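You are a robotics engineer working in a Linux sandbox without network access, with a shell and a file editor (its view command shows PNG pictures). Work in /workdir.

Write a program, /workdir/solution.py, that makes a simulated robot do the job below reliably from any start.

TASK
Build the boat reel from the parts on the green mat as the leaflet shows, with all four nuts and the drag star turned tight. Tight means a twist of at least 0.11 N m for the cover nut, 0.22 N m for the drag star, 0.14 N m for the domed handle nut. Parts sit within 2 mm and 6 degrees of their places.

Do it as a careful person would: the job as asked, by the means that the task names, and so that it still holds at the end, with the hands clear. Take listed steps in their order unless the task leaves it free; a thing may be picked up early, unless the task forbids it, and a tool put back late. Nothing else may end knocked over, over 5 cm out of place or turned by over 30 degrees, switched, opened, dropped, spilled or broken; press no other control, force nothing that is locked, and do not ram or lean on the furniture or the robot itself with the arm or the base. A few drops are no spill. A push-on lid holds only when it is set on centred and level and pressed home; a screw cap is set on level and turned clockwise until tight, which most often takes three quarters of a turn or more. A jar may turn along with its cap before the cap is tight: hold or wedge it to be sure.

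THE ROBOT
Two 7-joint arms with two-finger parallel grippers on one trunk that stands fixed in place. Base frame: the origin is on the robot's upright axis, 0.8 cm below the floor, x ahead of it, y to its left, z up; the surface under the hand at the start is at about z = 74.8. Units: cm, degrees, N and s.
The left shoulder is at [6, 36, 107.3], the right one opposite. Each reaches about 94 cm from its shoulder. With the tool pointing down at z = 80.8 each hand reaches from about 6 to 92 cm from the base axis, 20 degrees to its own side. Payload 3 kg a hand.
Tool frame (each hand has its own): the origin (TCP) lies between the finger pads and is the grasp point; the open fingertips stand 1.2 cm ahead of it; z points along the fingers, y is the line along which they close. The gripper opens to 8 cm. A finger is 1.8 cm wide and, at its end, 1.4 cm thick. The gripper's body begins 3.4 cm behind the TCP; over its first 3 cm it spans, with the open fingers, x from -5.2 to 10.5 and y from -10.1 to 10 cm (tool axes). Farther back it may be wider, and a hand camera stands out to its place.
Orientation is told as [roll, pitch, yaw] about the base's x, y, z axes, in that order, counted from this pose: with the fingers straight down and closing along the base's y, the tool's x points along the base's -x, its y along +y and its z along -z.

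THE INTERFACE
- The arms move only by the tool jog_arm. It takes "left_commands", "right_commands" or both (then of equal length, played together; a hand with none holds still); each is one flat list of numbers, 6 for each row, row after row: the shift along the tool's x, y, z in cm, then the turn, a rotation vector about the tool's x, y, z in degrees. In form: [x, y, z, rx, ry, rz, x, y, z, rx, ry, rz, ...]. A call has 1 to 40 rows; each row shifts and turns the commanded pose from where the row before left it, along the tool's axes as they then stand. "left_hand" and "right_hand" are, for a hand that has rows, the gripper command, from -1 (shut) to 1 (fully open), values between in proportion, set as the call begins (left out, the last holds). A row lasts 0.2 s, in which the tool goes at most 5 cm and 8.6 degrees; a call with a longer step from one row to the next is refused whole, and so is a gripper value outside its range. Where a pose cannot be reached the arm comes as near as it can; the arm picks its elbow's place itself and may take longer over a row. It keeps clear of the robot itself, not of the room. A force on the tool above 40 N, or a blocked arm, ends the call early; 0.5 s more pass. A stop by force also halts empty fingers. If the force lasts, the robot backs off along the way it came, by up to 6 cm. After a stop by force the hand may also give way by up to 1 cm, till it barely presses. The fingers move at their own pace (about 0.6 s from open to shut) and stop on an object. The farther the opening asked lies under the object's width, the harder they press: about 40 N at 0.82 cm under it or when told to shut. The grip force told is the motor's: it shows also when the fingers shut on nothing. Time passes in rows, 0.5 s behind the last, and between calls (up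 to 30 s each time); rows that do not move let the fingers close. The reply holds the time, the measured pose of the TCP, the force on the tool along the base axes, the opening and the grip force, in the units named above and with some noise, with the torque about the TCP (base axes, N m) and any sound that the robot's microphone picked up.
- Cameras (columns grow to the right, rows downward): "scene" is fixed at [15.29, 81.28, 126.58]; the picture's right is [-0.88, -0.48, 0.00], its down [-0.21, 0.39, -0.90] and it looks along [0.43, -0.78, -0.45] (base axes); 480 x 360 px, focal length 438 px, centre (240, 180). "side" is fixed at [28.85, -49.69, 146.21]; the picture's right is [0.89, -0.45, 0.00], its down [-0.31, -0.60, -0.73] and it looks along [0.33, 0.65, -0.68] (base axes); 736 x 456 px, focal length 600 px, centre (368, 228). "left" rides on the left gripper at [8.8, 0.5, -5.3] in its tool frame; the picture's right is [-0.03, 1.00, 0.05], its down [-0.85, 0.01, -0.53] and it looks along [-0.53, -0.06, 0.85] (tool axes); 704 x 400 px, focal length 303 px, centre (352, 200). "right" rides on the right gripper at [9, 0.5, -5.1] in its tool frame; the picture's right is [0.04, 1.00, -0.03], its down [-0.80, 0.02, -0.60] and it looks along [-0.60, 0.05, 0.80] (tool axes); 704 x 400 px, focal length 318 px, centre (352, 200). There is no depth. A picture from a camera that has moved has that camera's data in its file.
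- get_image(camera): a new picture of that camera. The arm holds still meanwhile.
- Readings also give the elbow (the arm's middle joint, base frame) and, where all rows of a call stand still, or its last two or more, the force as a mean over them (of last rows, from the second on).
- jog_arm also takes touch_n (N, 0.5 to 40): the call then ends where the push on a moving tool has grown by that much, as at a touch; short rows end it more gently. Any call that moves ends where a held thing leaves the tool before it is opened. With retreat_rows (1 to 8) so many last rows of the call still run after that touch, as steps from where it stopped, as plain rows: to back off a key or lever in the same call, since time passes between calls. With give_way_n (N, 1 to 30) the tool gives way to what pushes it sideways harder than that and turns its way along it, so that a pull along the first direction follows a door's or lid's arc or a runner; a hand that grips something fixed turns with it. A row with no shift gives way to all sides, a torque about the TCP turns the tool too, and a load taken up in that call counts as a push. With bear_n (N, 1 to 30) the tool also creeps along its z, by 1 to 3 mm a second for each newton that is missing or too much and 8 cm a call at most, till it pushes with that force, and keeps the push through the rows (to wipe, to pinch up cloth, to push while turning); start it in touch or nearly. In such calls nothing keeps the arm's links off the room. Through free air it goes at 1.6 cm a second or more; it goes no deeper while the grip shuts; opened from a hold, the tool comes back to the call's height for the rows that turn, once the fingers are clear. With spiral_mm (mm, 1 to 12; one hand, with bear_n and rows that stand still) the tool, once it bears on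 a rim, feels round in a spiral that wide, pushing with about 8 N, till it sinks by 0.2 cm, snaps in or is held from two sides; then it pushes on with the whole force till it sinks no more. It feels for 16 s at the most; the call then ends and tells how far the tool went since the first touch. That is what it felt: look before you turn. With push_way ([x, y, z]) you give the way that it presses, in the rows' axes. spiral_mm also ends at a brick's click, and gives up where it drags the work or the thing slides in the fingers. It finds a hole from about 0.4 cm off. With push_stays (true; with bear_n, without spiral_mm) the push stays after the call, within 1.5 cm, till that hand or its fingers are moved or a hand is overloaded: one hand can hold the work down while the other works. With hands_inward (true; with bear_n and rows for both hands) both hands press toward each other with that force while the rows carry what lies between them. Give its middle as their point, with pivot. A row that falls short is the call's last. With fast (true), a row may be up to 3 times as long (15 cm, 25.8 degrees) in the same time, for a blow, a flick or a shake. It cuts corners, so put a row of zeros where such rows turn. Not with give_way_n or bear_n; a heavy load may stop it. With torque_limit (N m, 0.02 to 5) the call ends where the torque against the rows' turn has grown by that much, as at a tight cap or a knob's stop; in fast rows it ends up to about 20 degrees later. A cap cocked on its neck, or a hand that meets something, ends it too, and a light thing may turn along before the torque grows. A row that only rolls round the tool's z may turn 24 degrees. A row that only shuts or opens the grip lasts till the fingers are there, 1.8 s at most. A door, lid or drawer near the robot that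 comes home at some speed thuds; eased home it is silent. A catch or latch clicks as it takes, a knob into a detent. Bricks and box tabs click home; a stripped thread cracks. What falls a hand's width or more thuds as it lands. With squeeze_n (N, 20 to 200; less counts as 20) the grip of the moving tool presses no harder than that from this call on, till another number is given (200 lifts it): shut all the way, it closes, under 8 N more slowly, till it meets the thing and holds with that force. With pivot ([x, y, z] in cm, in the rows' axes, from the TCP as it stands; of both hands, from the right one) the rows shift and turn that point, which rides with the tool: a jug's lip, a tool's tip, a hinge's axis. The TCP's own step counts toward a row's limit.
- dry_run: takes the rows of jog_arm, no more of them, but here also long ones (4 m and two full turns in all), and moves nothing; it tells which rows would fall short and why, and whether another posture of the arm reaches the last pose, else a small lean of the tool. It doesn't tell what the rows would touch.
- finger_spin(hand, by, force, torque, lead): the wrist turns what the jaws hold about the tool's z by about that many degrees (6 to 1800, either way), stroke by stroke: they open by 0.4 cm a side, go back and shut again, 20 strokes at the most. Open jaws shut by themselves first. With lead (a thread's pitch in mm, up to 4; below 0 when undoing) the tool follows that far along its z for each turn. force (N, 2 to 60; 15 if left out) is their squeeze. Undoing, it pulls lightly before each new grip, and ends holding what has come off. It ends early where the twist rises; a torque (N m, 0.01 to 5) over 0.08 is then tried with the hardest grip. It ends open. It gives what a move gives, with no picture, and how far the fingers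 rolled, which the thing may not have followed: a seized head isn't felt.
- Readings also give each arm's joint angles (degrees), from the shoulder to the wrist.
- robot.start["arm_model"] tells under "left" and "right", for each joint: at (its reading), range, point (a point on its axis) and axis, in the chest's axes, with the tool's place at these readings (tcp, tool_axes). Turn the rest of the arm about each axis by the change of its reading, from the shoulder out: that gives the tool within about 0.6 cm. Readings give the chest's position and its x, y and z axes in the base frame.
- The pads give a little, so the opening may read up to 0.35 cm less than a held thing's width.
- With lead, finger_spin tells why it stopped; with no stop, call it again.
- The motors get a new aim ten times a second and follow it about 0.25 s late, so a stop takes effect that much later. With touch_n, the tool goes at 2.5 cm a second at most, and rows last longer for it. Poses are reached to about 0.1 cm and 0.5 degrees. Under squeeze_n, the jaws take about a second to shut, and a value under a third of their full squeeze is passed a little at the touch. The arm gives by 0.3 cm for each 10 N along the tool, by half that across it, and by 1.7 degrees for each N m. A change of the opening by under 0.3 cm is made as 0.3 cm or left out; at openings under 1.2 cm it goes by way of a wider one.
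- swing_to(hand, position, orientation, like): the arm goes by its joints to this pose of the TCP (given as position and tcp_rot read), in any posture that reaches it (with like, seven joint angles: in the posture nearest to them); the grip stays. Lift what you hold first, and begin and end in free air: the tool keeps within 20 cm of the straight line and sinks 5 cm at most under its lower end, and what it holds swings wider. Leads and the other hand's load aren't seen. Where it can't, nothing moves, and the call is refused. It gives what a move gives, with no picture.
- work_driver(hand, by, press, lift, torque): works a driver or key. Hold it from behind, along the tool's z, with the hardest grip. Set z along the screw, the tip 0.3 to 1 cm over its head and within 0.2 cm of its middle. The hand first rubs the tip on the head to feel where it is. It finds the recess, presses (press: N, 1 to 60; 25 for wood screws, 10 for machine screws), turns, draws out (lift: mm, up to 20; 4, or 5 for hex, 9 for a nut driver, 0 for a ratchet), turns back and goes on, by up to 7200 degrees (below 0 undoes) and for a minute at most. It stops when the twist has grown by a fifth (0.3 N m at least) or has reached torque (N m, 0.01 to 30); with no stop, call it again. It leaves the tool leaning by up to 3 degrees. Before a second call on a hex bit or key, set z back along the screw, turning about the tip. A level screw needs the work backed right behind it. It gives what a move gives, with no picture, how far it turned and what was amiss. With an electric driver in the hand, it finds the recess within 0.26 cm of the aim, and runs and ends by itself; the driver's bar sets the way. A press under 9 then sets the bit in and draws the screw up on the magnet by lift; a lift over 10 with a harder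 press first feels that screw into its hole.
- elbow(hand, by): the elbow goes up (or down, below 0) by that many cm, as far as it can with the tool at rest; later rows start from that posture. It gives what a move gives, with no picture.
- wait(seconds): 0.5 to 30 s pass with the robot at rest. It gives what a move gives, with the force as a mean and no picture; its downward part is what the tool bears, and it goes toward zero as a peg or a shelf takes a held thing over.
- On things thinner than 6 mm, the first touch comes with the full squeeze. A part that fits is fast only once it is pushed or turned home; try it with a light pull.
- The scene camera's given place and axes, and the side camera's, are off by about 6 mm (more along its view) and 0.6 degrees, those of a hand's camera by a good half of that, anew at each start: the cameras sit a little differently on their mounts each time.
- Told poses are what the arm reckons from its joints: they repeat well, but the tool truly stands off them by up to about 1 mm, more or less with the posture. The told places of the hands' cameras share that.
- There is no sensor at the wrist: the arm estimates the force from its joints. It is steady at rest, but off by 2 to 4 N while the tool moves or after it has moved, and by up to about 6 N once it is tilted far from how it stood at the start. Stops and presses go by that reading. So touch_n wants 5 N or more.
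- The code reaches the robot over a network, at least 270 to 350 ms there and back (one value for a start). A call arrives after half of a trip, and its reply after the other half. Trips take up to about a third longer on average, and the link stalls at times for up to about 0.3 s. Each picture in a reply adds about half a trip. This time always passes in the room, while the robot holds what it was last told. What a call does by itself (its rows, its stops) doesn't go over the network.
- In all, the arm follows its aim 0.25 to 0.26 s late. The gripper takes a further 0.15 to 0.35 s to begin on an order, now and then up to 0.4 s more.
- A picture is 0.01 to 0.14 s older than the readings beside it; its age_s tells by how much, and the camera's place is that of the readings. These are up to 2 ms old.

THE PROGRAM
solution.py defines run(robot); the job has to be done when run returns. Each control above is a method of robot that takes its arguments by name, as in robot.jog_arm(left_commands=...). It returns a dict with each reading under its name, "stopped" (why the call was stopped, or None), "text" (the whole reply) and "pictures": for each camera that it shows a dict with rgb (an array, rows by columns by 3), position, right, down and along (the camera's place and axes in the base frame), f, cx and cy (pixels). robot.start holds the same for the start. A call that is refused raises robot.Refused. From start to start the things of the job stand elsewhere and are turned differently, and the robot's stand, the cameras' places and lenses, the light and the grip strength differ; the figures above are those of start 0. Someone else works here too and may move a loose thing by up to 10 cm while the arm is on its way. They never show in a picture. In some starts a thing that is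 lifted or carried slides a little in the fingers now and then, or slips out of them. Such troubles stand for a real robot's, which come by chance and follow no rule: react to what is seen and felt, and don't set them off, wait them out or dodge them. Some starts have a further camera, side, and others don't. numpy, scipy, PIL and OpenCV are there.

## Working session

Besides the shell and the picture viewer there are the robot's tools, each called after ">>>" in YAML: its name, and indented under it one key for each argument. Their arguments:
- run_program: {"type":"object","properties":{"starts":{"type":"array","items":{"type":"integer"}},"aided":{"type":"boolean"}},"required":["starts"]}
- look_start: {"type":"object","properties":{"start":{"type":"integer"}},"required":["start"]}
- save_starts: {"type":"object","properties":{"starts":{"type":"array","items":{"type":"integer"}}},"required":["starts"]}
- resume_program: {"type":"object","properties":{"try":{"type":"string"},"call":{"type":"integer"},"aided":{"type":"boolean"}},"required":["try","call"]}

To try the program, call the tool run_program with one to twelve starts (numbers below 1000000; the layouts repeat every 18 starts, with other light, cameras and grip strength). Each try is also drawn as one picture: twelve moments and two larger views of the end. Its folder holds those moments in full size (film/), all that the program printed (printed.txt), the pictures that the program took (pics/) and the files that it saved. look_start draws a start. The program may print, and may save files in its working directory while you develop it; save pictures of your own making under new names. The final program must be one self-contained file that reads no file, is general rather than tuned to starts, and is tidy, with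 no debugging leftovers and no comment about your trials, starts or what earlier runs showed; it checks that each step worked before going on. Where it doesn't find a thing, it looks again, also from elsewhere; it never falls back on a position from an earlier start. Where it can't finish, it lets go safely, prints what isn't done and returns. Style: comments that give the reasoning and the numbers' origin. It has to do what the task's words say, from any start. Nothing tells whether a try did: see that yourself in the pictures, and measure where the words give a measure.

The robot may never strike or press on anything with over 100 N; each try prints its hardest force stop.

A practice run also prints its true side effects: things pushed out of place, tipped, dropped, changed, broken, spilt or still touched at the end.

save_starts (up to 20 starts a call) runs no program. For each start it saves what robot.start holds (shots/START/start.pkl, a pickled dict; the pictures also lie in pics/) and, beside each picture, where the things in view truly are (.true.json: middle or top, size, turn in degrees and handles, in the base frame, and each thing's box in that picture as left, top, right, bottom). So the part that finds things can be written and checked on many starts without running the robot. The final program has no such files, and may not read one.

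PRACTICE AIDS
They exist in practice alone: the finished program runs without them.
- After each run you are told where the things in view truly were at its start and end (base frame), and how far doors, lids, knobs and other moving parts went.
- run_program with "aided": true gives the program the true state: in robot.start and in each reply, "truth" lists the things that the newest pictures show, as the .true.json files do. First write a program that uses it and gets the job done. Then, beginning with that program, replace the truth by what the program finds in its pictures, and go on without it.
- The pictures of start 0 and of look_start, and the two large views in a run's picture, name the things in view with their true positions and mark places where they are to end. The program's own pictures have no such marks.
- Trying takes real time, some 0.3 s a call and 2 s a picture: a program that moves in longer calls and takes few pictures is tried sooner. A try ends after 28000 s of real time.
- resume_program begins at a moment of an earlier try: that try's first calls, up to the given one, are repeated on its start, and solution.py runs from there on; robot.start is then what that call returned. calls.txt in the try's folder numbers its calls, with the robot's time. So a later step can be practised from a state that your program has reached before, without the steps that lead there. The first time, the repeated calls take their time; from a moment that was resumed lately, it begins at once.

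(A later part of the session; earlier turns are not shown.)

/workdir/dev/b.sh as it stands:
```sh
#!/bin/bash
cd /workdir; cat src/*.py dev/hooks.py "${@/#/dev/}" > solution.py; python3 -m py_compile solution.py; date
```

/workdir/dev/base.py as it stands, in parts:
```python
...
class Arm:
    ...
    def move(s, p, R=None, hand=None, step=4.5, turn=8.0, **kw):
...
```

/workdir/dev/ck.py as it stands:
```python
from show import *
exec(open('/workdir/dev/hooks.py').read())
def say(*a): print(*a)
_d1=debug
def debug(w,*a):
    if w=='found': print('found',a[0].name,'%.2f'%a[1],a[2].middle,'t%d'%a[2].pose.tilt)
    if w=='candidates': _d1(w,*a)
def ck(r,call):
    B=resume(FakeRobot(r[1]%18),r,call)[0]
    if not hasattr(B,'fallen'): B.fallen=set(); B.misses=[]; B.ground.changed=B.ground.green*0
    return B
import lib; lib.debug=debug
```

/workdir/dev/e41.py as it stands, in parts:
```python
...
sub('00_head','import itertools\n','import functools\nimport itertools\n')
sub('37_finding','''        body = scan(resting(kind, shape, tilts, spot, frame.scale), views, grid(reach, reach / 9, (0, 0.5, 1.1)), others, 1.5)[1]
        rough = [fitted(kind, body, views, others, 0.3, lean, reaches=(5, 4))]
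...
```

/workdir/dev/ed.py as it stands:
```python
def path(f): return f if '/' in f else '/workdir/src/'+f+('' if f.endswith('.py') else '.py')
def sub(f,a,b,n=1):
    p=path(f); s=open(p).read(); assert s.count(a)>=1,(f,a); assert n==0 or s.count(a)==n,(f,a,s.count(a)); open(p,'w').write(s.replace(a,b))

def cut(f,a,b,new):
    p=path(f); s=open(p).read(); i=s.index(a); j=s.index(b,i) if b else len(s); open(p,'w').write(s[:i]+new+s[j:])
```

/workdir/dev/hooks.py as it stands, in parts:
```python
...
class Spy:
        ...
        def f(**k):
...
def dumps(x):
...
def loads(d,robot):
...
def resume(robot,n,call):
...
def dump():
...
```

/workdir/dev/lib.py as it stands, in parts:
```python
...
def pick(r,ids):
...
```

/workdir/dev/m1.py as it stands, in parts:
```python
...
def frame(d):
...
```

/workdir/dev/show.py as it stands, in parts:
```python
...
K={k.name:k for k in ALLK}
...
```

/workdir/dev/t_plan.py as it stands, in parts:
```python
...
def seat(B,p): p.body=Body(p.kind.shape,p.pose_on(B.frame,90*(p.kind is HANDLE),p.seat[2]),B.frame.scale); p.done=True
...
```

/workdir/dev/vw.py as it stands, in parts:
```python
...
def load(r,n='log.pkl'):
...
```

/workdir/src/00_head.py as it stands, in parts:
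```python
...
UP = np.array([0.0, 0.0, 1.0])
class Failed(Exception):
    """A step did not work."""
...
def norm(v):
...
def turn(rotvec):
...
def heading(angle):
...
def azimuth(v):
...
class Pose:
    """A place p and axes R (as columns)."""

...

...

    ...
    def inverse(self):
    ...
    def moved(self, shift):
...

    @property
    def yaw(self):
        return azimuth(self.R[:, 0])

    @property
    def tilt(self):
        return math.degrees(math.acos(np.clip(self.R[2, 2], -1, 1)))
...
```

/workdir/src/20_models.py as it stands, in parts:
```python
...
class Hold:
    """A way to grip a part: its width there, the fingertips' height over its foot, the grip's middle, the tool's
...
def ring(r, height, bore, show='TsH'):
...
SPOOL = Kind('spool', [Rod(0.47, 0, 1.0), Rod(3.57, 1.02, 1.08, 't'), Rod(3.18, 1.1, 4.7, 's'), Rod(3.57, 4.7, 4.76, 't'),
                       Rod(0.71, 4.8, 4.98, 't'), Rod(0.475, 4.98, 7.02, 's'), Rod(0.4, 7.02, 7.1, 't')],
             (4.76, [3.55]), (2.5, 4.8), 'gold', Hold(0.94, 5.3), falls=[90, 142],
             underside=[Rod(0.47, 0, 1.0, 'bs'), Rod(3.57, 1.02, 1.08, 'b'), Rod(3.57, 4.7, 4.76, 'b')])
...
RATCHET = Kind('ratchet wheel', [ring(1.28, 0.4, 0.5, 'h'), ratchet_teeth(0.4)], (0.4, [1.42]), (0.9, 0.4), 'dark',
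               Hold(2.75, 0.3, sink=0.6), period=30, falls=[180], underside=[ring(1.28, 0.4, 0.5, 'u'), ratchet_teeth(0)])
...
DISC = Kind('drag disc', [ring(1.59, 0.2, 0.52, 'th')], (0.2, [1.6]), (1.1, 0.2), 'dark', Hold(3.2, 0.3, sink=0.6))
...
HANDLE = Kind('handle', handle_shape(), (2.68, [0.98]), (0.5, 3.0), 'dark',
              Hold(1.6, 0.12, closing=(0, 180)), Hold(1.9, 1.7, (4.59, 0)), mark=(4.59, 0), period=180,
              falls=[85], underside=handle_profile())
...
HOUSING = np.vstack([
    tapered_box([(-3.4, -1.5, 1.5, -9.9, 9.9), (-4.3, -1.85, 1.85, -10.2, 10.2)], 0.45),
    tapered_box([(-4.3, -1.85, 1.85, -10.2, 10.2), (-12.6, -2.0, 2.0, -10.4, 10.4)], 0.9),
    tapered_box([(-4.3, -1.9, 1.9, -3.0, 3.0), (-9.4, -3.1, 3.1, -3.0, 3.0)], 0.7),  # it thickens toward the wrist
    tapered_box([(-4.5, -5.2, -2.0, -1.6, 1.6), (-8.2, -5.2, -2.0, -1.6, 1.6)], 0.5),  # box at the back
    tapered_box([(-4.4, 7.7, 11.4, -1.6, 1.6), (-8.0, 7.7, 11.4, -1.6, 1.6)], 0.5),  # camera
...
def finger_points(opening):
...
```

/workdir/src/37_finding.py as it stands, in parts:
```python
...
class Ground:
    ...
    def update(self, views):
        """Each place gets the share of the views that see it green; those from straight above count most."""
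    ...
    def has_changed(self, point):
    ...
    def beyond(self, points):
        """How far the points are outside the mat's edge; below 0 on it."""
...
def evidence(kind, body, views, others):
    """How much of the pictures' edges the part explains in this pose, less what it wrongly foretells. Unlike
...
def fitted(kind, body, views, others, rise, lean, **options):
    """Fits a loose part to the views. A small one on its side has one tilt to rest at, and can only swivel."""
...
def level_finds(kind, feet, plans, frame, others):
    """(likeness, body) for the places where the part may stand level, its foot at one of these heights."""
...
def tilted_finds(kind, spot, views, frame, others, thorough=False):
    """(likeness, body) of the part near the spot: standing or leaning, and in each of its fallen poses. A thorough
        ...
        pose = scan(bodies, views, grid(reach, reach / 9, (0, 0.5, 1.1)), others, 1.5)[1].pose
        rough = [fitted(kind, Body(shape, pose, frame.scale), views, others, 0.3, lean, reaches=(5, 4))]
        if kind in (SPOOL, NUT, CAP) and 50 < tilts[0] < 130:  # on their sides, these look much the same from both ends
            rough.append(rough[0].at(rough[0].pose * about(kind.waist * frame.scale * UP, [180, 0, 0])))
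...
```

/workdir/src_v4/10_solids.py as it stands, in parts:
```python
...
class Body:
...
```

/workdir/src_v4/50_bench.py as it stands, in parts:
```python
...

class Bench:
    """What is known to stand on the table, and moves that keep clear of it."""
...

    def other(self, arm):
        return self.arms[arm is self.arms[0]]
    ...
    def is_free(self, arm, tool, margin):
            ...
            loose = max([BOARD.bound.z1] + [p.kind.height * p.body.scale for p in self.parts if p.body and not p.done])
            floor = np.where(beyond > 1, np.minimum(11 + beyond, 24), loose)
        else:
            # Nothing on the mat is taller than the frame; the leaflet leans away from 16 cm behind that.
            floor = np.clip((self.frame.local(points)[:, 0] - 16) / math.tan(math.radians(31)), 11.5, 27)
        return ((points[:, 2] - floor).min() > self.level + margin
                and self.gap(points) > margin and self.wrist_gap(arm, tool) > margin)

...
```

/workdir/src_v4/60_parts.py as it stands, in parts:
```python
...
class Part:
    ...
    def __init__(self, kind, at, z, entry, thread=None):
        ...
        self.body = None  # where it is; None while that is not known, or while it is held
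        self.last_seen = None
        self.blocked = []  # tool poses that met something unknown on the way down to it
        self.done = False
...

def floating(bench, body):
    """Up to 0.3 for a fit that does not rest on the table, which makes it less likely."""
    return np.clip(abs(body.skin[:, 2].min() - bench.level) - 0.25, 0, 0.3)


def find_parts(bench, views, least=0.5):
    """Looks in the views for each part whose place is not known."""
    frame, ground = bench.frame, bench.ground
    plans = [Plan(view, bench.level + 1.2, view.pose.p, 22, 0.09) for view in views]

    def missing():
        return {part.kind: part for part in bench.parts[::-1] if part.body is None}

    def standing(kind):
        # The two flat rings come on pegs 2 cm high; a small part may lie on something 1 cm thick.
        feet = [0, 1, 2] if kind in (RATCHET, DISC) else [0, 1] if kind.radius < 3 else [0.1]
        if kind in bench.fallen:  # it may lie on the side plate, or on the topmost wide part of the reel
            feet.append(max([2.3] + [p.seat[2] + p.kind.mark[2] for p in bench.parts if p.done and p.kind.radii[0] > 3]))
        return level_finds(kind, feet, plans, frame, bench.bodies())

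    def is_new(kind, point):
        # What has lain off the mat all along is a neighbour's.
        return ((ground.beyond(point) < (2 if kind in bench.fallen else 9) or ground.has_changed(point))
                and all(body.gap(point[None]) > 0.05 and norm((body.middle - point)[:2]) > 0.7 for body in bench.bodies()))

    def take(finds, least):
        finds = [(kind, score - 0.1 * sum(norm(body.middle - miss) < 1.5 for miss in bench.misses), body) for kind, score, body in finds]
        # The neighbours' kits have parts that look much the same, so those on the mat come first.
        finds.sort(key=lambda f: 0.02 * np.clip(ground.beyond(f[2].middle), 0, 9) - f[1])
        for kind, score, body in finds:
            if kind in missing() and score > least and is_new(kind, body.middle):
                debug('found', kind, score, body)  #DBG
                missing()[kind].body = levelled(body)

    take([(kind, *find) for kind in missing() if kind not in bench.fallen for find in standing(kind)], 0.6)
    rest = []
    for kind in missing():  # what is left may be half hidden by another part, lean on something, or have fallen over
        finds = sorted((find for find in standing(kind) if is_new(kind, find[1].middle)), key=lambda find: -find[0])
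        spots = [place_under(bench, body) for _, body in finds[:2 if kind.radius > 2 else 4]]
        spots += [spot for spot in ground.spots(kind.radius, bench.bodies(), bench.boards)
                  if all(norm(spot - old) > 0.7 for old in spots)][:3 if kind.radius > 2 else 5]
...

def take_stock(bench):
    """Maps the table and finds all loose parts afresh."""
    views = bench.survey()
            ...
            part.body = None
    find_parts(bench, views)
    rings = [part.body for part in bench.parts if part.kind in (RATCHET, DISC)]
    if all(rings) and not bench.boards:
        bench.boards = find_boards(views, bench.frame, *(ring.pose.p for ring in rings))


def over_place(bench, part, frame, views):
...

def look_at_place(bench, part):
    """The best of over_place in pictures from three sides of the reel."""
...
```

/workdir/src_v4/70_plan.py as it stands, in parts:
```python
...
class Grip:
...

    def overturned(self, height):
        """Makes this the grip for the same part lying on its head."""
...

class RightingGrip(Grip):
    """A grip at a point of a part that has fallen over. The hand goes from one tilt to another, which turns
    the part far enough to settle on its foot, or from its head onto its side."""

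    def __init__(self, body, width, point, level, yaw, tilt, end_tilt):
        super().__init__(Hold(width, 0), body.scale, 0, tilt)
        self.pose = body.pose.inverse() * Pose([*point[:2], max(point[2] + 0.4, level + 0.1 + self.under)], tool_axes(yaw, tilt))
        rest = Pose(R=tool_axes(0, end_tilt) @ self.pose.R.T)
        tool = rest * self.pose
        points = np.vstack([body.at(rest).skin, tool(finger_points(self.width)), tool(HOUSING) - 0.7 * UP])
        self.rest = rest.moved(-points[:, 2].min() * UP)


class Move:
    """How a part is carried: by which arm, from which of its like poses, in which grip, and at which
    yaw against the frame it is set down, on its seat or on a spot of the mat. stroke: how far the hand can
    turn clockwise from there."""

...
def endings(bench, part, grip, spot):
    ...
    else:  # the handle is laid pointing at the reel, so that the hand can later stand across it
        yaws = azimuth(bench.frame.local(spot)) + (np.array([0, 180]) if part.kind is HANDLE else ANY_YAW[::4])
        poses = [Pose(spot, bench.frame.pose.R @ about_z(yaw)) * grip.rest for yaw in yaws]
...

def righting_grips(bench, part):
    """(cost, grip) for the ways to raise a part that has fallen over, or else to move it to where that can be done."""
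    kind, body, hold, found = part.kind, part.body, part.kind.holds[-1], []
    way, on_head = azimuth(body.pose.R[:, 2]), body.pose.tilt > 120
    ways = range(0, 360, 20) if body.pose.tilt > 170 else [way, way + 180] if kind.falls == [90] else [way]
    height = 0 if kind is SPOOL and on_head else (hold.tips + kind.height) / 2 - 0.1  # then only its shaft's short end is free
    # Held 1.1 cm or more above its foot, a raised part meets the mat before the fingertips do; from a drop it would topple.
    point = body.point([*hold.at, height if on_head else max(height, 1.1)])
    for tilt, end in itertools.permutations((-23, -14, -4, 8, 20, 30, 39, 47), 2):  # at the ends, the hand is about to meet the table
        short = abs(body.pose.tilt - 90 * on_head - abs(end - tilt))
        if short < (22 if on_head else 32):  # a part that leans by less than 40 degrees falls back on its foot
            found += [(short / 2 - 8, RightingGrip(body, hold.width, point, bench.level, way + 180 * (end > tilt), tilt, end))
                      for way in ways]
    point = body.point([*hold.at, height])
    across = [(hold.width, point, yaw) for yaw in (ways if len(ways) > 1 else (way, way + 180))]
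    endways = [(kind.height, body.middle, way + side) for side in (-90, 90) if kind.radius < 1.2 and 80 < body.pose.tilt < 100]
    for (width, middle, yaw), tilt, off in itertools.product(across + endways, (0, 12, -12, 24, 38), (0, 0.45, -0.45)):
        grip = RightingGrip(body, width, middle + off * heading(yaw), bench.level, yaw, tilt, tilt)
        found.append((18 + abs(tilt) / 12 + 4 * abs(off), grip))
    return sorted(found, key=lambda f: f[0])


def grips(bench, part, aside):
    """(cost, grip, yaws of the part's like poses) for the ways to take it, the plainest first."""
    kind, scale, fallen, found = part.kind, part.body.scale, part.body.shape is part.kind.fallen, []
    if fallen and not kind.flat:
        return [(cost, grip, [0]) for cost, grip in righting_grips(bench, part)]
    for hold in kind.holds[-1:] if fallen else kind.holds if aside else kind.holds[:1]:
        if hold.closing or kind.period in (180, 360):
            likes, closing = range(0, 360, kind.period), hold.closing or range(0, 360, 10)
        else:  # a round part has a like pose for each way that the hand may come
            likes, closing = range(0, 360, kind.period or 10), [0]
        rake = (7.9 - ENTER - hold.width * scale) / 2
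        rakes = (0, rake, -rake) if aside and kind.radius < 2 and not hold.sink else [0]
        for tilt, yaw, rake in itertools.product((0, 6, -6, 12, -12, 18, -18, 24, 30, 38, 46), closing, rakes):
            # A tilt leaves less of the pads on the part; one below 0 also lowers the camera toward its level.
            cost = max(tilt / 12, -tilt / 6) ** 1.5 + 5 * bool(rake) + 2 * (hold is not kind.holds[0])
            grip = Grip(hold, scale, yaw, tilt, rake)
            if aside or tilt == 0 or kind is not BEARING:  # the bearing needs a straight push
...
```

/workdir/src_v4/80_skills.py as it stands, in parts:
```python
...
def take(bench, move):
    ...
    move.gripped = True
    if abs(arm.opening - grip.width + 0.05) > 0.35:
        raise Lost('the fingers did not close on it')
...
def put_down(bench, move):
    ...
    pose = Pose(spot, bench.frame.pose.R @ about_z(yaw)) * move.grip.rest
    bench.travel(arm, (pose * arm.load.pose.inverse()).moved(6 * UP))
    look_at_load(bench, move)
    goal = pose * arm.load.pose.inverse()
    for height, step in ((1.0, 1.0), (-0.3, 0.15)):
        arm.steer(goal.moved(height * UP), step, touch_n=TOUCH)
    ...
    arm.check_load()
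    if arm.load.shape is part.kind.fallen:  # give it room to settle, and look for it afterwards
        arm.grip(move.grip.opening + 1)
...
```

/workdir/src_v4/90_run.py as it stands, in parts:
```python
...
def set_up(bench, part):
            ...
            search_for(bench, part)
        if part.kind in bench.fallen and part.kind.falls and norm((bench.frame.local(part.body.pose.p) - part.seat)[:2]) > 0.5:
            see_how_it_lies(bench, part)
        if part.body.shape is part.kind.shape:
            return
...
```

```bash
cd /workdir/dev && cat > e42.py <<'E'
from ed import *
sub('37_finding','''        rough = [fitted(kind, Body(shape, pose, frame.scale), views, others, 0.3, lean, reaches=(5, 4))]
''','''        body = scan([Body(shape, pose, frame.scale)], views, grid(0.45, 0.07), others)[1]
        rough = [fitted(kind, body, views, others, 0.3, lean, reaches=(5, 4))]
''')
cut('60_parts','def floating(','def take_stock(','''def floating(bench, body):
    """Up to 0.3 for a fit that rests neither on the table nor on the reel, which makes it less likely."""
    foot, on_reel = body.skin[:, 2].min(), norm(bench.frame.local(body.middle)[:2]) < REEL
    return np.clip(abs(foot - bench.level - on_reel * bench.deck * bench.frame.scale) - 0.25, 0, 0.3)


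def is_new(bench, part, point):
    """Whether a thing seen at that point can be the part. What has lain off the mat all along is a neighbour's."""
    return ((bench.ground.beyond(point) < (2 if part.kind in bench.fallen else 9) or bench.ground.has_changed(point))
            and all(body.gap(point[None]) > 0.05 and norm((body.middle - point)[:2]) > 0.7 for body in bench.bodies([part])))


def ranked(bench, part, finds):
    """The (likeness, body) that can be the part, the likeliest first: those on the mat, as the neighbours' kits have
    parts that look much the same, and not where it has been looked for in vain."""
    finds = [(score - 0.1 * sum(norm((body.middle - miss)[:2]) < 1.5 for miss in bench.misses), body)
             for score, body in finds if is_new(bench, part, body.middle)]
    return sorted(finds, key=lambda find: 0.02 * np.clip(bench.ground.beyond(find[1].middle), 0, 9) - find[0])


def find_parts(bench, views, least=0.5):
    """Looks in the views for each part whose place is not known. Returns the doubtful finds of each kind."""
    plans = [Plan(view, bench.level + 1.2, view.pose.p, 22, 0.09) for view in views]

    def missing():
        return {part.kind: part for part in bench.parts[::-1] if part.body is None}

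    def standing(kind):
        # The two flat rings come on pegs 2 cm high; a small part may lie on something 1 cm thick.
        feet = [0, 1, 2] if kind in (RATCHET, DISC) else [0, 1] if kind.radius < 3 else [0.1]
        return level_finds(kind, feet + [bench.deck] * (kind in bench.fallen), plans, bench.frame, bench.bodies())

    def accept(finds, least):
        while True:
            best = [(score - 0.02 * np.clip(bench.ground.beyond(body.middle), 0, 9), part, body) for kind, part in missing().items()
                    for score, body in ranked(bench, part, finds.get(kind, [])) if score > least]
            if not best:
                return
            score, part, body = max(best, key=lambda find: find[0])
            debug('found', part.kind, score, body)  #DBG
            part.body = levelled(body)

    accept({kind: standing(kind) for kind in missing() if kind not in bench.fallen}, 0.6)
    doubtful = {}
    for kind, part in missing().items():  # what is left may be half hidden, lean on something, or have fallen over
        finds = ranked(bench, part, standing(kind))
        spots = [place_under(bench, body) for _, body in finds[:2 if kind.radius > 2 else 4]]
        spots += [spot for spot in bench.ground.spots(kind.radius, bench.bodies(), bench.boards)
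                  if all(norm(spot - old) > 0.7 for old in spots)][:3 if kind.radius > 2 else 5]
        for spot in spots:
            finds += tilted_finds(kind, spot, views, bench.frame, bench.bodies())
        debug('candidates', kind, finds)  #DBG
        doubtful[kind] = [(score - 0.3 * floating(bench, body), body) for score, body in finds]
    accept(doubtful, least)
    return doubtful


''')
sub('60_parts','''    """Maps the table and finds all loose parts afresh."""''','''    """Maps the table and finds all loose parts afresh. Returns the doubtful finds."""''')
sub('60_parts','''    find_parts(bench, views)
''','''    doubtful = find_parts(bench, views)
''')
sub('60_parts','''*(ring.pose.p for ring in rings))
''','''*(ring.pose.p for ring in rings))
    return doubtful
''')
cut('60_parts','def look_at_place(',None,'''def round_the_reel(bench):
    """Pictures of the reel from three sides."""
    return bench.look_down([bench.frame.point([0, 0, 27]) + 8 * heading(way) for way in (70, 180, 290)])


def at_its_place(bench, part, views):
    """The best of over_place in each of the views."""
    riders = [p.body for p in bench.parts if p.done]
    found = [over_place(bench, part, refine(bench.frame, [view], spin=1, riders=riders), [view]) for view in views]
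    return max(found, key=lambda f: f[0], default=(0.0, 0.0, None))


def look_round(bench, spot, height):
    return bench.look_down([spot + height * UP + 7 * heading(way) for way in (60, 180, 300)])


def inspect(bench, part, spot):
    """Looks for the part at one spot, from close by and from three sides. Only such pictures tell it for sure
    from other things, and whether it stands on its foot or on its head."""
    kind, others, finds = part.kind, bench.bodies([part]), []
    views = look_round(bench, spot, min(13.5 + 2.7 * kind.radius, 24))
    searches = [(spot, False)] + [(spot, True)] * (not kind.small)
    if kind is HANDLE and bench.ground.beyond(spot) > -2:  # it may be hooked over the table's edge
        searches.append((spot - 2.2 * UP, True))
    for place, thorough in searches:
        if all(score < 0.55 for _, score, _ in finds):
            for score, body in tilted_finds(kind, place, views, bench.frame, others, thorough):
                weight = max(score, 0) ** 0.3 * (0.95 if body.pose.tilt > 10 else 1) * (1 - 0.4 * floating(bench, body))
                finds.append((weight * evidence(kind, body, views, others), score, body))
    debug('lies', kind, views, finds)  #DBG
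    if finds:
        _, score, body = max(finds, key=lambda find: find[0])
        sure = score > 0.48 - 0.04 * part.searches and is_new(bench, part, body.middle)
        part.body = part.inspected = levelled(body) if sure else None
    if part.body is None:
        bench.misses.append(spot)


def look_nearby(bench, part):
    if part.last_seen is None:
        return []
    views = look_round(bench, np.array([*part.last_seen[:2], bench.level]), 23)
    bench.ground.update(views)
    return find_parts(bench, views, 0.6).get(part.kind, [])


def look_on_reel(bench, part):
    """It may have fallen right into its place, on top of the reel, or on the stand's base."""
    if part.kind not in bench.fallen:
        return []
    views, finds = round_the_reel(bench), []
    score, rise, body = at_its_place(bench, part, views)
    if score > 0.45:
        part.body = part.inspected = body
        part.done = rise < SEATED and not part.thread
    elif part.searches or norm(bench.frame.local(part.last_seen)[:2]) < 10:
        for spot in grid(6.5, 1.25 + part.kind.radius):
            spot = bench.frame.point(spot + UP * (bench.deck if norm(spot) < REEL else 0.3))
            finds += tilted_finds(part.kind, spot, views, bench.frame, bench.bodies())
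    debug('candidates', part.kind, finds)  #DBG
    return finds


def look_all_over(bench, part):
    return take_stock(bench).get(part.kind, [])


def search_for(bench, part):
    """Looks for a part round the place where it was last seen, on the reel, over the whole mat, and
    at last wherever something unknown lies."""
    for look, least in ((look_nearby, 0.4), (look_on_reel, 0.35), (look_all_over, 0.25)):
        finds = look(bench, part)
        spots = [place_under(bench, body) for score, body in ranked(bench, part, finds) if score > least][:3]
        if look is look_all_over:
            spots += list(bench.ground.spots(part.kind.radius, bench.bodies(), bench.boards)[:2])
        for i, spot in enumerate(spots):
            if part.body is None and all(norm(spot - other) > 0.7 + 0.5 * part.kind.radius for other in spots[:i]):
                inspect(bench, part, spot)
        if part.body:
            return
    part.searches += 1
    raise Failed('it was not found')


''')
sub('60_parts','''        self.last_seen = None
''','''        self.inspected = None  # the body as a close look last showed it
        self.last_seen = None
        self.searches = 0  # how often it has been searched for in vain
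''')
sub('60_parts',"elif part.searches or norm(","elif part.searches or part.last_seen is None or norm(")
sub('80_skills','look_at_place(bench, part)','at_its_place(bench, part, round_the_reel(bench))')
sub('90_run','''        if part.kind in bench.fallen and part.kind.falls and norm((bench.frame.local(part.body.pose.p) - part.seat)[:2]) > 0.5:
            see_how_it_lies(bench, part)
        if part.body.shape''','''        off_its_place = norm((bench.frame.local(part.body.pose.p) - part.seat)[:2]) > 0.5
        if part.kind in bench.fallen and part.kind.falls and off_its_place and part.body is not part.inspected:
            inspect(bench, part, place_under(bench, part.body))
        if part.body is None:
            continue
        if part.body.shape''')
sub('50_bench','''    def other(self, arm):''','''    @property
    def deck(self):
        """The height of the reel's topmost wide face, in the frame's axes; at first that is the side plate."""
        return max([2.3] + [p.seat[2] + p.kind.mark[2] for p in self.parts if p.done and p.kind.radii[0] > 3])

    def other(self, arm):''')
sub('50_bench','''class Bench:''','''REEL = 5.2  # the radius of the reel's plates


class Bench:''')
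sub('50_bench','''            floor = np.where(beyond > 1, np.minimum(11 + beyond, 24), loose)
''','''            floor = np.where(beyond > 1, np.minimum(11 + beyond, 24), loose)
            for part in self.parts if arm.load is None else ():
                if part.body is None and part.kind in self.fallen and not part.kind.small:  # it may jut out from the reel
                    near = norm(self.frame.local(points)[:, :2]) < REEL + part.kind.radius
                    floor = np.maximum(floor, near * (part.entry + part.kind.height - 1))
''')
# ---- grips
cut('70_plan','class RightingGrip(','class Move:','''class RightingGrip(Grip):
    """A grip at a point of a part that has fallen over. On its way the hand makes the turn `by`: far enough for
    the part to settle on its foot, or from its head onto its side."""

    def __init__(self, body, width, point, floor, yaw, tilt, by):
        super().__init__(Hold(width, 0), body.scale, 0, tilt)
        self.pose = body.pose.inverse() * Pose([*point[:2], max(point[2] + 0.4, floor + 0.1 + self.under)], tool_axes(yaw, tilt))
        rest = Pose(R=by @ body.pose.R)
        tool = rest * self.pose
        points = np.vstack([body.at(rest).skin, tool(finger_points(self.width)), tool(HOUSING) - 0.7 * UP])
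        self.rest = rest.moved(-points[:, 2].min() * UP)

    def holds(self, opening):
        return 0.6 < opening < self.width + 0.5  # the pads may turn it to where it is narrower


''')
sub('70_plan','''    def overturned(self''','''    def holds(self, opening):
        """Whether fingers that stop at this opening have closed on the part."""
        return abs(opening - self.width + 0.05) < 0.35

    def overturned(self''')
sub('80_skills','if abs(arm.opening - grip.width + 0.05) > 0.35:','if not grip.holds(arm.opening):')
cut('70_plan','def righting_grips(','def grips(','''def righting_grips(bench, part):
    """(cost, grip) for the ways to raise a part that has fallen over, or else to move it to where that can be done."""
    kind, body, hold, found = part.kind, part.body, part.kind.holds[-1], []
    axis, lean, foot = body.pose.R[:, 2], body.pose.tilt, body.skin[:, 2].min()
    way, on_head = azimuth(axis), lean > (105 if kind is SPOOL else 120)
    floor = bench.level if foot < bench.level + 0.35 else foot + 0.2

    def offer(cost, width, point, yaw, tilt, by=np.eye(3)):
        for out in (0, 0.3, 0.6, 0.9) if kind is SPOOL else [0]:  # along its shaft, till the fingers clear its flange
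            grip = RightingGrip(body, width, point + axis * (-out if on_head else out), floor, yaw, tilt, by)
            if body.gap((body.pose * grip.pose)(finger_points(grip.width + 0.5))) > 0.1:
                found.append((cost + 3 * out, grip))
                break

    ways = range(0, 360, 20) if lean > 170 else [way, way + 180] if kind.falls == [90] else [way]
    height = 0.3 if kind is SPOOL and on_head else (hold.tips + kind.height) / 2 - 0.1  # then only its shaft's short end is free
    # Held 1.1 cm or more above its foot, a raised part meets the mat before the fingertips do; from a drop it would topple.
    point = body.point([*hold.at, height if on_head else max(height, 1.1)])
    for tilt, end in itertools.permutations((-23, -14, -4, 8, 20, 30, 39, 47), 2):  # at the ends, the hand is about to meet the table
        short = abs(lean - 90 * on_head - abs(end - tilt))
        if short < (22 if on_head else 32):  # a part that leans by less than 40 degrees falls back on its foot
            for yaw in np.add(ways, 180 * (end > tilt)):
                offer(short / 2 - 8, hold.width, point, yaw, tilt, tool_axes(yaw, end) @ tool_axes(yaw, tilt).T)
    tilts = (0, 12, -12, 24, 38, 46)
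    if kind is HANDLE and on_head:  # taken by its hub and let go leaning, it falls on its side
        found.clear()
        for tilt, end, side in itertools.product(tilts, (-1, 1), (150, 210)):
            offer(abs(tilt) / 12, 1.6, body.point(0.3 * UP), azimuth(end * body.pose.R[:, 0]), tilt, turn([side, 0, 0]) @ body.pose.R.T)
        return sorted(found, key=lambda f: f[0])
    point = body.middle if kind.small else body.point([*hold.at, height])
    for askew, tilt, off in itertools.product(range(0, 360, 15), tilts, (0, 0.45, -0.45)):
        width = np.ptp(body.skin @ heading(way + askew + 90)) / body.scale if kind.small else hold.width
        cost = 18 + abs(tilt) / 12 + 4 * abs(off) + 5 * abs(math.sin(math.radians(2 * askew))) * (lean < 170)
        offer(cost, width, point + off * heading(way + askew), way + askew, tilt)
    return sorted(found, key=lambda f: f[0])


''')
sub('70_plan','''        yaws = azimuth(bench.frame.local(spot)) + (np.array([0, 180]) if part.kind is HANDLE else ANY_YAW[::4])''',
'''        pointing = part.kind is HANDLE and not isinstance(grip, RightingGrip)
        yaws = azimuth(bench.frame.local(spot)) + (np.array([0, 180]) if pointing else ANY_YAW[::4])''')
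sub('80_skills','''    bench.travel(arm, (pose * arm.load.pose.inverse()).moved(6 * UP))
    look_at_load(bench, move)
    goal = pose * arm.load.pose.inverse()
''','''    bench.travel(arm, (pose * move.grip.pose).moved(6 * UP))
    look_at_load(bench, move)
    fallen = arm.load.shape is part.kind.fallen
    goal = pose * (move.grip.pose if fallen else arm.load.pose.inverse())
''')
sub('80_skills','''    if arm.load.shape is part.kind.fallen:  # give''','''    if fallen:  # give''')
E
python3 e42.py && cat > t_grip.py <<'E'
from ck import *
import time
for r,call,name,ids,spot in [((31,110),771,'handle',[223,224,225],(38.4,12.9,-2.2)),((32,117),138,'spool',[84,85,86],(65.6,-20,0)),((32,116),221,'spool',[77,78,79],(62.5,-19.3,0)),((32,119),1129,'handle',[362,363,364],(57.8,22.7,0)),((32,112),422,'cover nut',[148,149,150],(61.1,13,0)),((32,115),211,'pinion',[74,75,76],(63.6,4.4,7.7)),((32,121),296,'pinion',[101,102,103],(72.9,8.9,8)),((32,122),210,'pinion',[74,75,76],(62.2,3.4,7.8))]:
    B=ck(r,call); k=K[name]; part=next(p for p in B.parts if p.kind is k and not p.done); f='/tmp/b%d_%d.pkl'%r
    if not os.path.exists(f):
        V,S=pick(r,ids); O=B.bodies([part])
        F=tilted_finds(k,np.array([*spot[:2],B.level+spot[2]]),V,B.frame,O,r[1] in(110,117))
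        e,s,b=max([(max(s,0)**.3*evidence(k,b,V,O),s,b) for s,b in F],key=lambda f:f[0]); open(f,'wb').write(dumps((s,b)))
    s,part.body=loads(open(f,'rb').read(),None); t=time.time()
    sp=free_spots(B,part); m=plan(B,part,sp[0])
    print(r,name,'%.2f t%d'%(s,part.body.pose.tilt),len(righting_grips(B,part)),m and (m.arm.name,'cost %.1f tilt %d w %.2f rest t%d'%(m.cost,m.grip.tilt,m.grip.width,m.grip.rest.tilt)),'%.0fs'%(time.time()-t))
E
python3 t_grip.py
```

```text
(31, 110) handle 0.53 t165 24 ('right', 'cost 6.4 tilt 0 w 1.58 rest t150') 1s
(32, 117) spool 0.71 t61 78 ('right', 'cost -6.6 tilt 39 w 0.88 rest t0') 2s
(32, 116) spool 0.74 t89 41 ('right', 'cost 6.2 tilt -23 w 0.92 rest t19') 2s
(32, 119) handle 0.59 t89 121 ('right', 'cost 30.3 tilt 46 w 1.78 rest t89') 2s
(32, 112) cover nut 0.70 t42 478 ('left', 'cost 32.3 tilt 46 w 1.79 rest t42') 4s
(32, 115) pinion 0.72 t89 444 ('right', 'cost 32.0 tilt 12 w 2.16 rest t89') 2s
(32, 121) pinion 0.62 t89 444 ('left', 'cost 25.3 tilt 0 w 1.48 rest t89') 2s
(32, 122) pinion 0.49 t89 444 ('left', 'cost 18.5 tilt -14 w 1.51 rest t28') 0s
```

```bash
cd /workdir/dev && python3 - <<'E'
from ed import *
sub('70_plan','def holds(self, opening)','def closed_on(self, opening)',2)
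sub('80_skills','grip.holds(arm.opening)','grip.closed_on(arm.opening)')
E
cat > res.py <<'E'
def run(robot):
    robot=Spy(robot); B,i=resume(robot,*RES)
    for p in B.parts:
        if not hasattr(p,'searches'): p.searches=0; p.inspected=None
    try:
        for part in B.parts[i:i+COUNT]: persist(B,mount,part); print('done',part.kind.name,NCALL[0])
    except Failed as e: print('GAVE UP',e)
    finally: dump()
E
cat > r.sh <<'E'
#!/bin/bash
cd /workdir/dev; echo "RES=(($1,$2),$3); COUNT=${4:-1}" > res1.py; ./b.sh res.py res1.py
E
chmod +x r.sh; ./r.sh 32 115 211; tail -2 ../runs/032_start115/calls.txt | cut -c1-100; sed -n '209,213p' ../runs/032_start115/calls.txt | cut -c1-100
```

```text
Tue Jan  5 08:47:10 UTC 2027
593 1612.2 s jog_arm
594 1620.9 s jog_arm
209 494.6 s get_image
210 496.6 s jog_arm
211 498.2 s jog_arm
212 500.7 s jog_arm
213 501.0 s get_image
```

>>> resume_program:
  try: "032_start115"
  call: 211
  aided: true

```text
start 115: the program crashed; ended at 498 s after 0 calls; force stops 0; side effects: none; picture: runs/033_start115/film.png
truly, at the start (base frame, cm): red sealed bearing middle [54.7, 1.4, 73.6], turned -90.0 degrees; boat reel spool middle [67.7, -14.0, 76.8], turned -68.0 degrees; gear bridge middle [50.9, 24.0, 76.7], turned -26.0 degrees; pinion gear middle [47.2, 13.2, 73.9], turned -175.0 degrees; dark ratchet wheel middle [72.3, -21.8, 75.3], turned -55.0 degrees; brass drive gear middle [51.4, 9.9, 73.6], turned 165.0 degrees; carbon drag disc middle [65.0, -24.5, 75.2], turned 103.0 degrees; pressure plate middle [74.8, 10.7, 73.6], turned -147.0 degrees; gear cover middle [70.8, 30.7, 75.0], turned -141.0 degrees; white spacer sleeve middle [75.8, 14.9, 74.0], turned -165.0 degrees; twin grip handle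 middle [45.9, -21.3, 74.6], turned 102.0 degrees; cover nut middle [46.8, -1.9, 73.7], turned -47.0 degrees; cover nut middle [43.5, -6.0, 73.7], turned 112.0 degrees; cover nut middle [63.2, 16.9, 73.7], turned -119.0 degrees; drag star middle [56.6, 14.0, 73.6], turned -117.0 degrees; domed handle nut middle [78.9, -0.3, 73.9], turned 8.0 degrees
truly, at the end (base frame, cm): red sealed bearing middle [65.3, 2.2, 75.9], turned -59.0 degrees; boat reel spool middle [65.3, 2.2, 79.1], turned 109.0 degrees; gear bridge middle [65.3, 2.2, 84.1], turned -97.0 degrees; pinion gear middle [63.6, 4.4, 81.8], turned 148.0 degrees; dark ratchet wheel middle [62.7, 2.5, 81.2], turned 53.0 degrees; brass drive gear middle [51.4, 9.9, 73.6], turned 165.0 degrees; carbon drag disc middle [65.0, -24.5, 75.2], turned 103.0 degrees; pressure plate middle [74.8, 10.7, 73.6], turned -147.0 degrees; gear cover middle [70.8, 30.7, 75.0], turned -141.0 degrees; white spacer sleeve middle [75.8, 14.9, 74.0], turned -165.0 degrees; twin grip handle middle [45.9, -21.3, 74.6], turned 102.0 degrees; cover nut middle [46.8, -1.9, 73.7], turned -47.0 degrees; cover nut middle [43.5, -6.0, 73.7], turned 112.0 degrees; cover nut middle [63.2, 16.9, 73.7], turned -119.0 degrees; drag star middle [56.6, 14.0, 73.6], turned -117.0 degrees; domed handle nut middle [52.3, -6.8, 73.9], turned 165.0 degrees
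Traceback (most recent call last):
  File "solution.py", line 2481, in run
    robot=Spy(robot); B,i=resume(robot,*RES)
                      ^^^
ValueError: not enough values to unpack (expected 2, got 1)
```

```bash
cd /workdir; ls; ls dev; wc -l src/*; cat dev/res.py; cat dev/r.sh; cat dev/b.sh; cat dev/full.py; cat dev/real.py
```

```text
__pycache__
dev
pics
runs
shots
solution.py
src
src_v1
src_v2
src_v3
src_v4
start0
v
b.sh
ba.py
base.py
c.sh
ck.py
d.sh
d1.py
drop.py
e1.py
e10.py
e11.py
e12.py
e13.py
e14.py
e2.py
e3.py
e4.py
e40.py
e41.py
e42.py
e5.py
e6.py
e7.py
e8.py
e9.py
ed.py
ends.py
fal.py
frames.pkl
full.py
hand.py
hooks.py
leaf.py
lib.py
lies.py
lines.py
m1.py
m2.py
m3.py
m4.py
m5.py
m6.py
mont.py
nat.py
r.sh
real.py
res.py
res1.py
sheet.py
show.py
sk.py
t1.py
t_cal.py
t_col.py
t_det.py
t_fal.py
t_frame.py
t_grip.py
t_held.py
t_lie.py
t_mem.py
t_plan.py
t_r2.py
t_reel.py
t_s.py
t_x.py
tr.py
tri.py
vw.py
x.py
y.py
   105 src/00_head.py
   192 src/10_solids.py
   197 src/20_models.py
   176 src/30_vision.py
   126 src/35_search.py
   276 src/37_finding.py
   150 src/40_arm.py
   192 src/50_bench.py
   240 src/60_parts.py
   237 src/70_plan.py
   248 src/80_skills.py
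   107 src/85_screwing.py
   143 src/90_run.py
  2389 total
def run(robot):
    robot=Spy(robot); B,i=resume(robot,*RES)
    for p in B.parts:
        if not hasattr(p,'searches'): p.searches=0; p.inspected=None
    try:
        for part in B.parts[i:i+COUNT]: persist(B,mount,part); print('done',part.kind.name,NCALL[0])
    except Failed as e: print('GAVE UP',e)
    finally: dump()
#!/bin/bash
cd /workdir/dev; echo "RES=(($1,$2),$3); COUNT=${4:-1}" > res1.py; ./b.sh res.py res1.py
#!/bin/bash
cd /workdir; cat src/*.py dev/hooks.py "${@/#/dev/}" > solution.py; python3 -m py_compile solution.py; date
_run=run; _debug=debug
def debug(w,*a):
    if w=='bench': BB[:]=a
    elif w=='tight': pass
    else:
        if w=='FAILED': print('FAILED',TAG[0],*a)
        _debug(w,*a)
def run(robot):
    try: _run(Spy(robot))
    finally: dump()
# realistic forced drops in the carry to the reel
RNG=[None]; TRIED=set(); _follow=Arm.follow; _line_up=line_up; ARMED=[False]; _mount=mount; STATE={}
CHANCE=lambda k: 0.85 if k in (NUT,CAP,SLEEVE,PINION,BEARING,HANDLE,STAR) else 0.55
def truth_of(part,arm):
    arm.picture(); B=BB[0]; others=[p.body.middle for p in B.parts if p.kind is part.kind and p is not part and p.body]
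    T=[t for t in TRUTH.get('now',[]) if TNAME[part.kind.name] in t['name'] and all(norm(np.array(t['centre'])-o)>.6 for o in others)]
    return '%s t%d'%(np.round(B.frame.local(np.array(T[0]['centre'])),1),T[0]['tilt']) if T else '?'
def follow(arm,poses,rest=0,**o):
    if ARMED[0] and arm.load:
        ARMED[0]=False; poses=list(poses); k=max(1,int(len(poses)*RNG[0].uniform(.1,.9))); part=BB[0].move.part
        _follow(arm,poses[:k]); _follow(arm,poses[k:k+3],opening=min(8,arm.opening+1.2)); arm.grip(0)
        STATE[part]=(NCALL[0],'h%d r%d'%(arm.pose.p[2]-BB[0].level,norm((arm.pose.p-BB[0].frame.pose.p)[:2])),truth_of(part,arm)); say('DROPPED',part.kind.name,*STATE[part])
        arm.check_load(); return False
    return _follow(arm,poses,rest,**o)
Arm.follow=follow
def line_up(B,move):
    if move.part not in TRIED:
        TRIED.add(move.part); ARMED[0]=RNG[0].random()<CHANCE(move.part.kind)
    return _line_up(B,move)
def mount(B,part):
    _mount(B,part)
    if part in STATE: print('==',part.kind.name,*STATE.pop(part),'ok',NCALL[0])
_run=run; _debug=debug
def debug(w,*a):
    if w=='bench': BB[:]=a
    else: _debug(w,*a)
def run(robot):
    RNG[0]=np.random.default_rng(int(robot.start['pictures']['scene']['rgb'].sum()))
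    try: _run(Spy(robot))
    finally:
        dump()
        for p,s in STATE.items(): print('== NOT RECOVERED',p.kind.name,*s)
```

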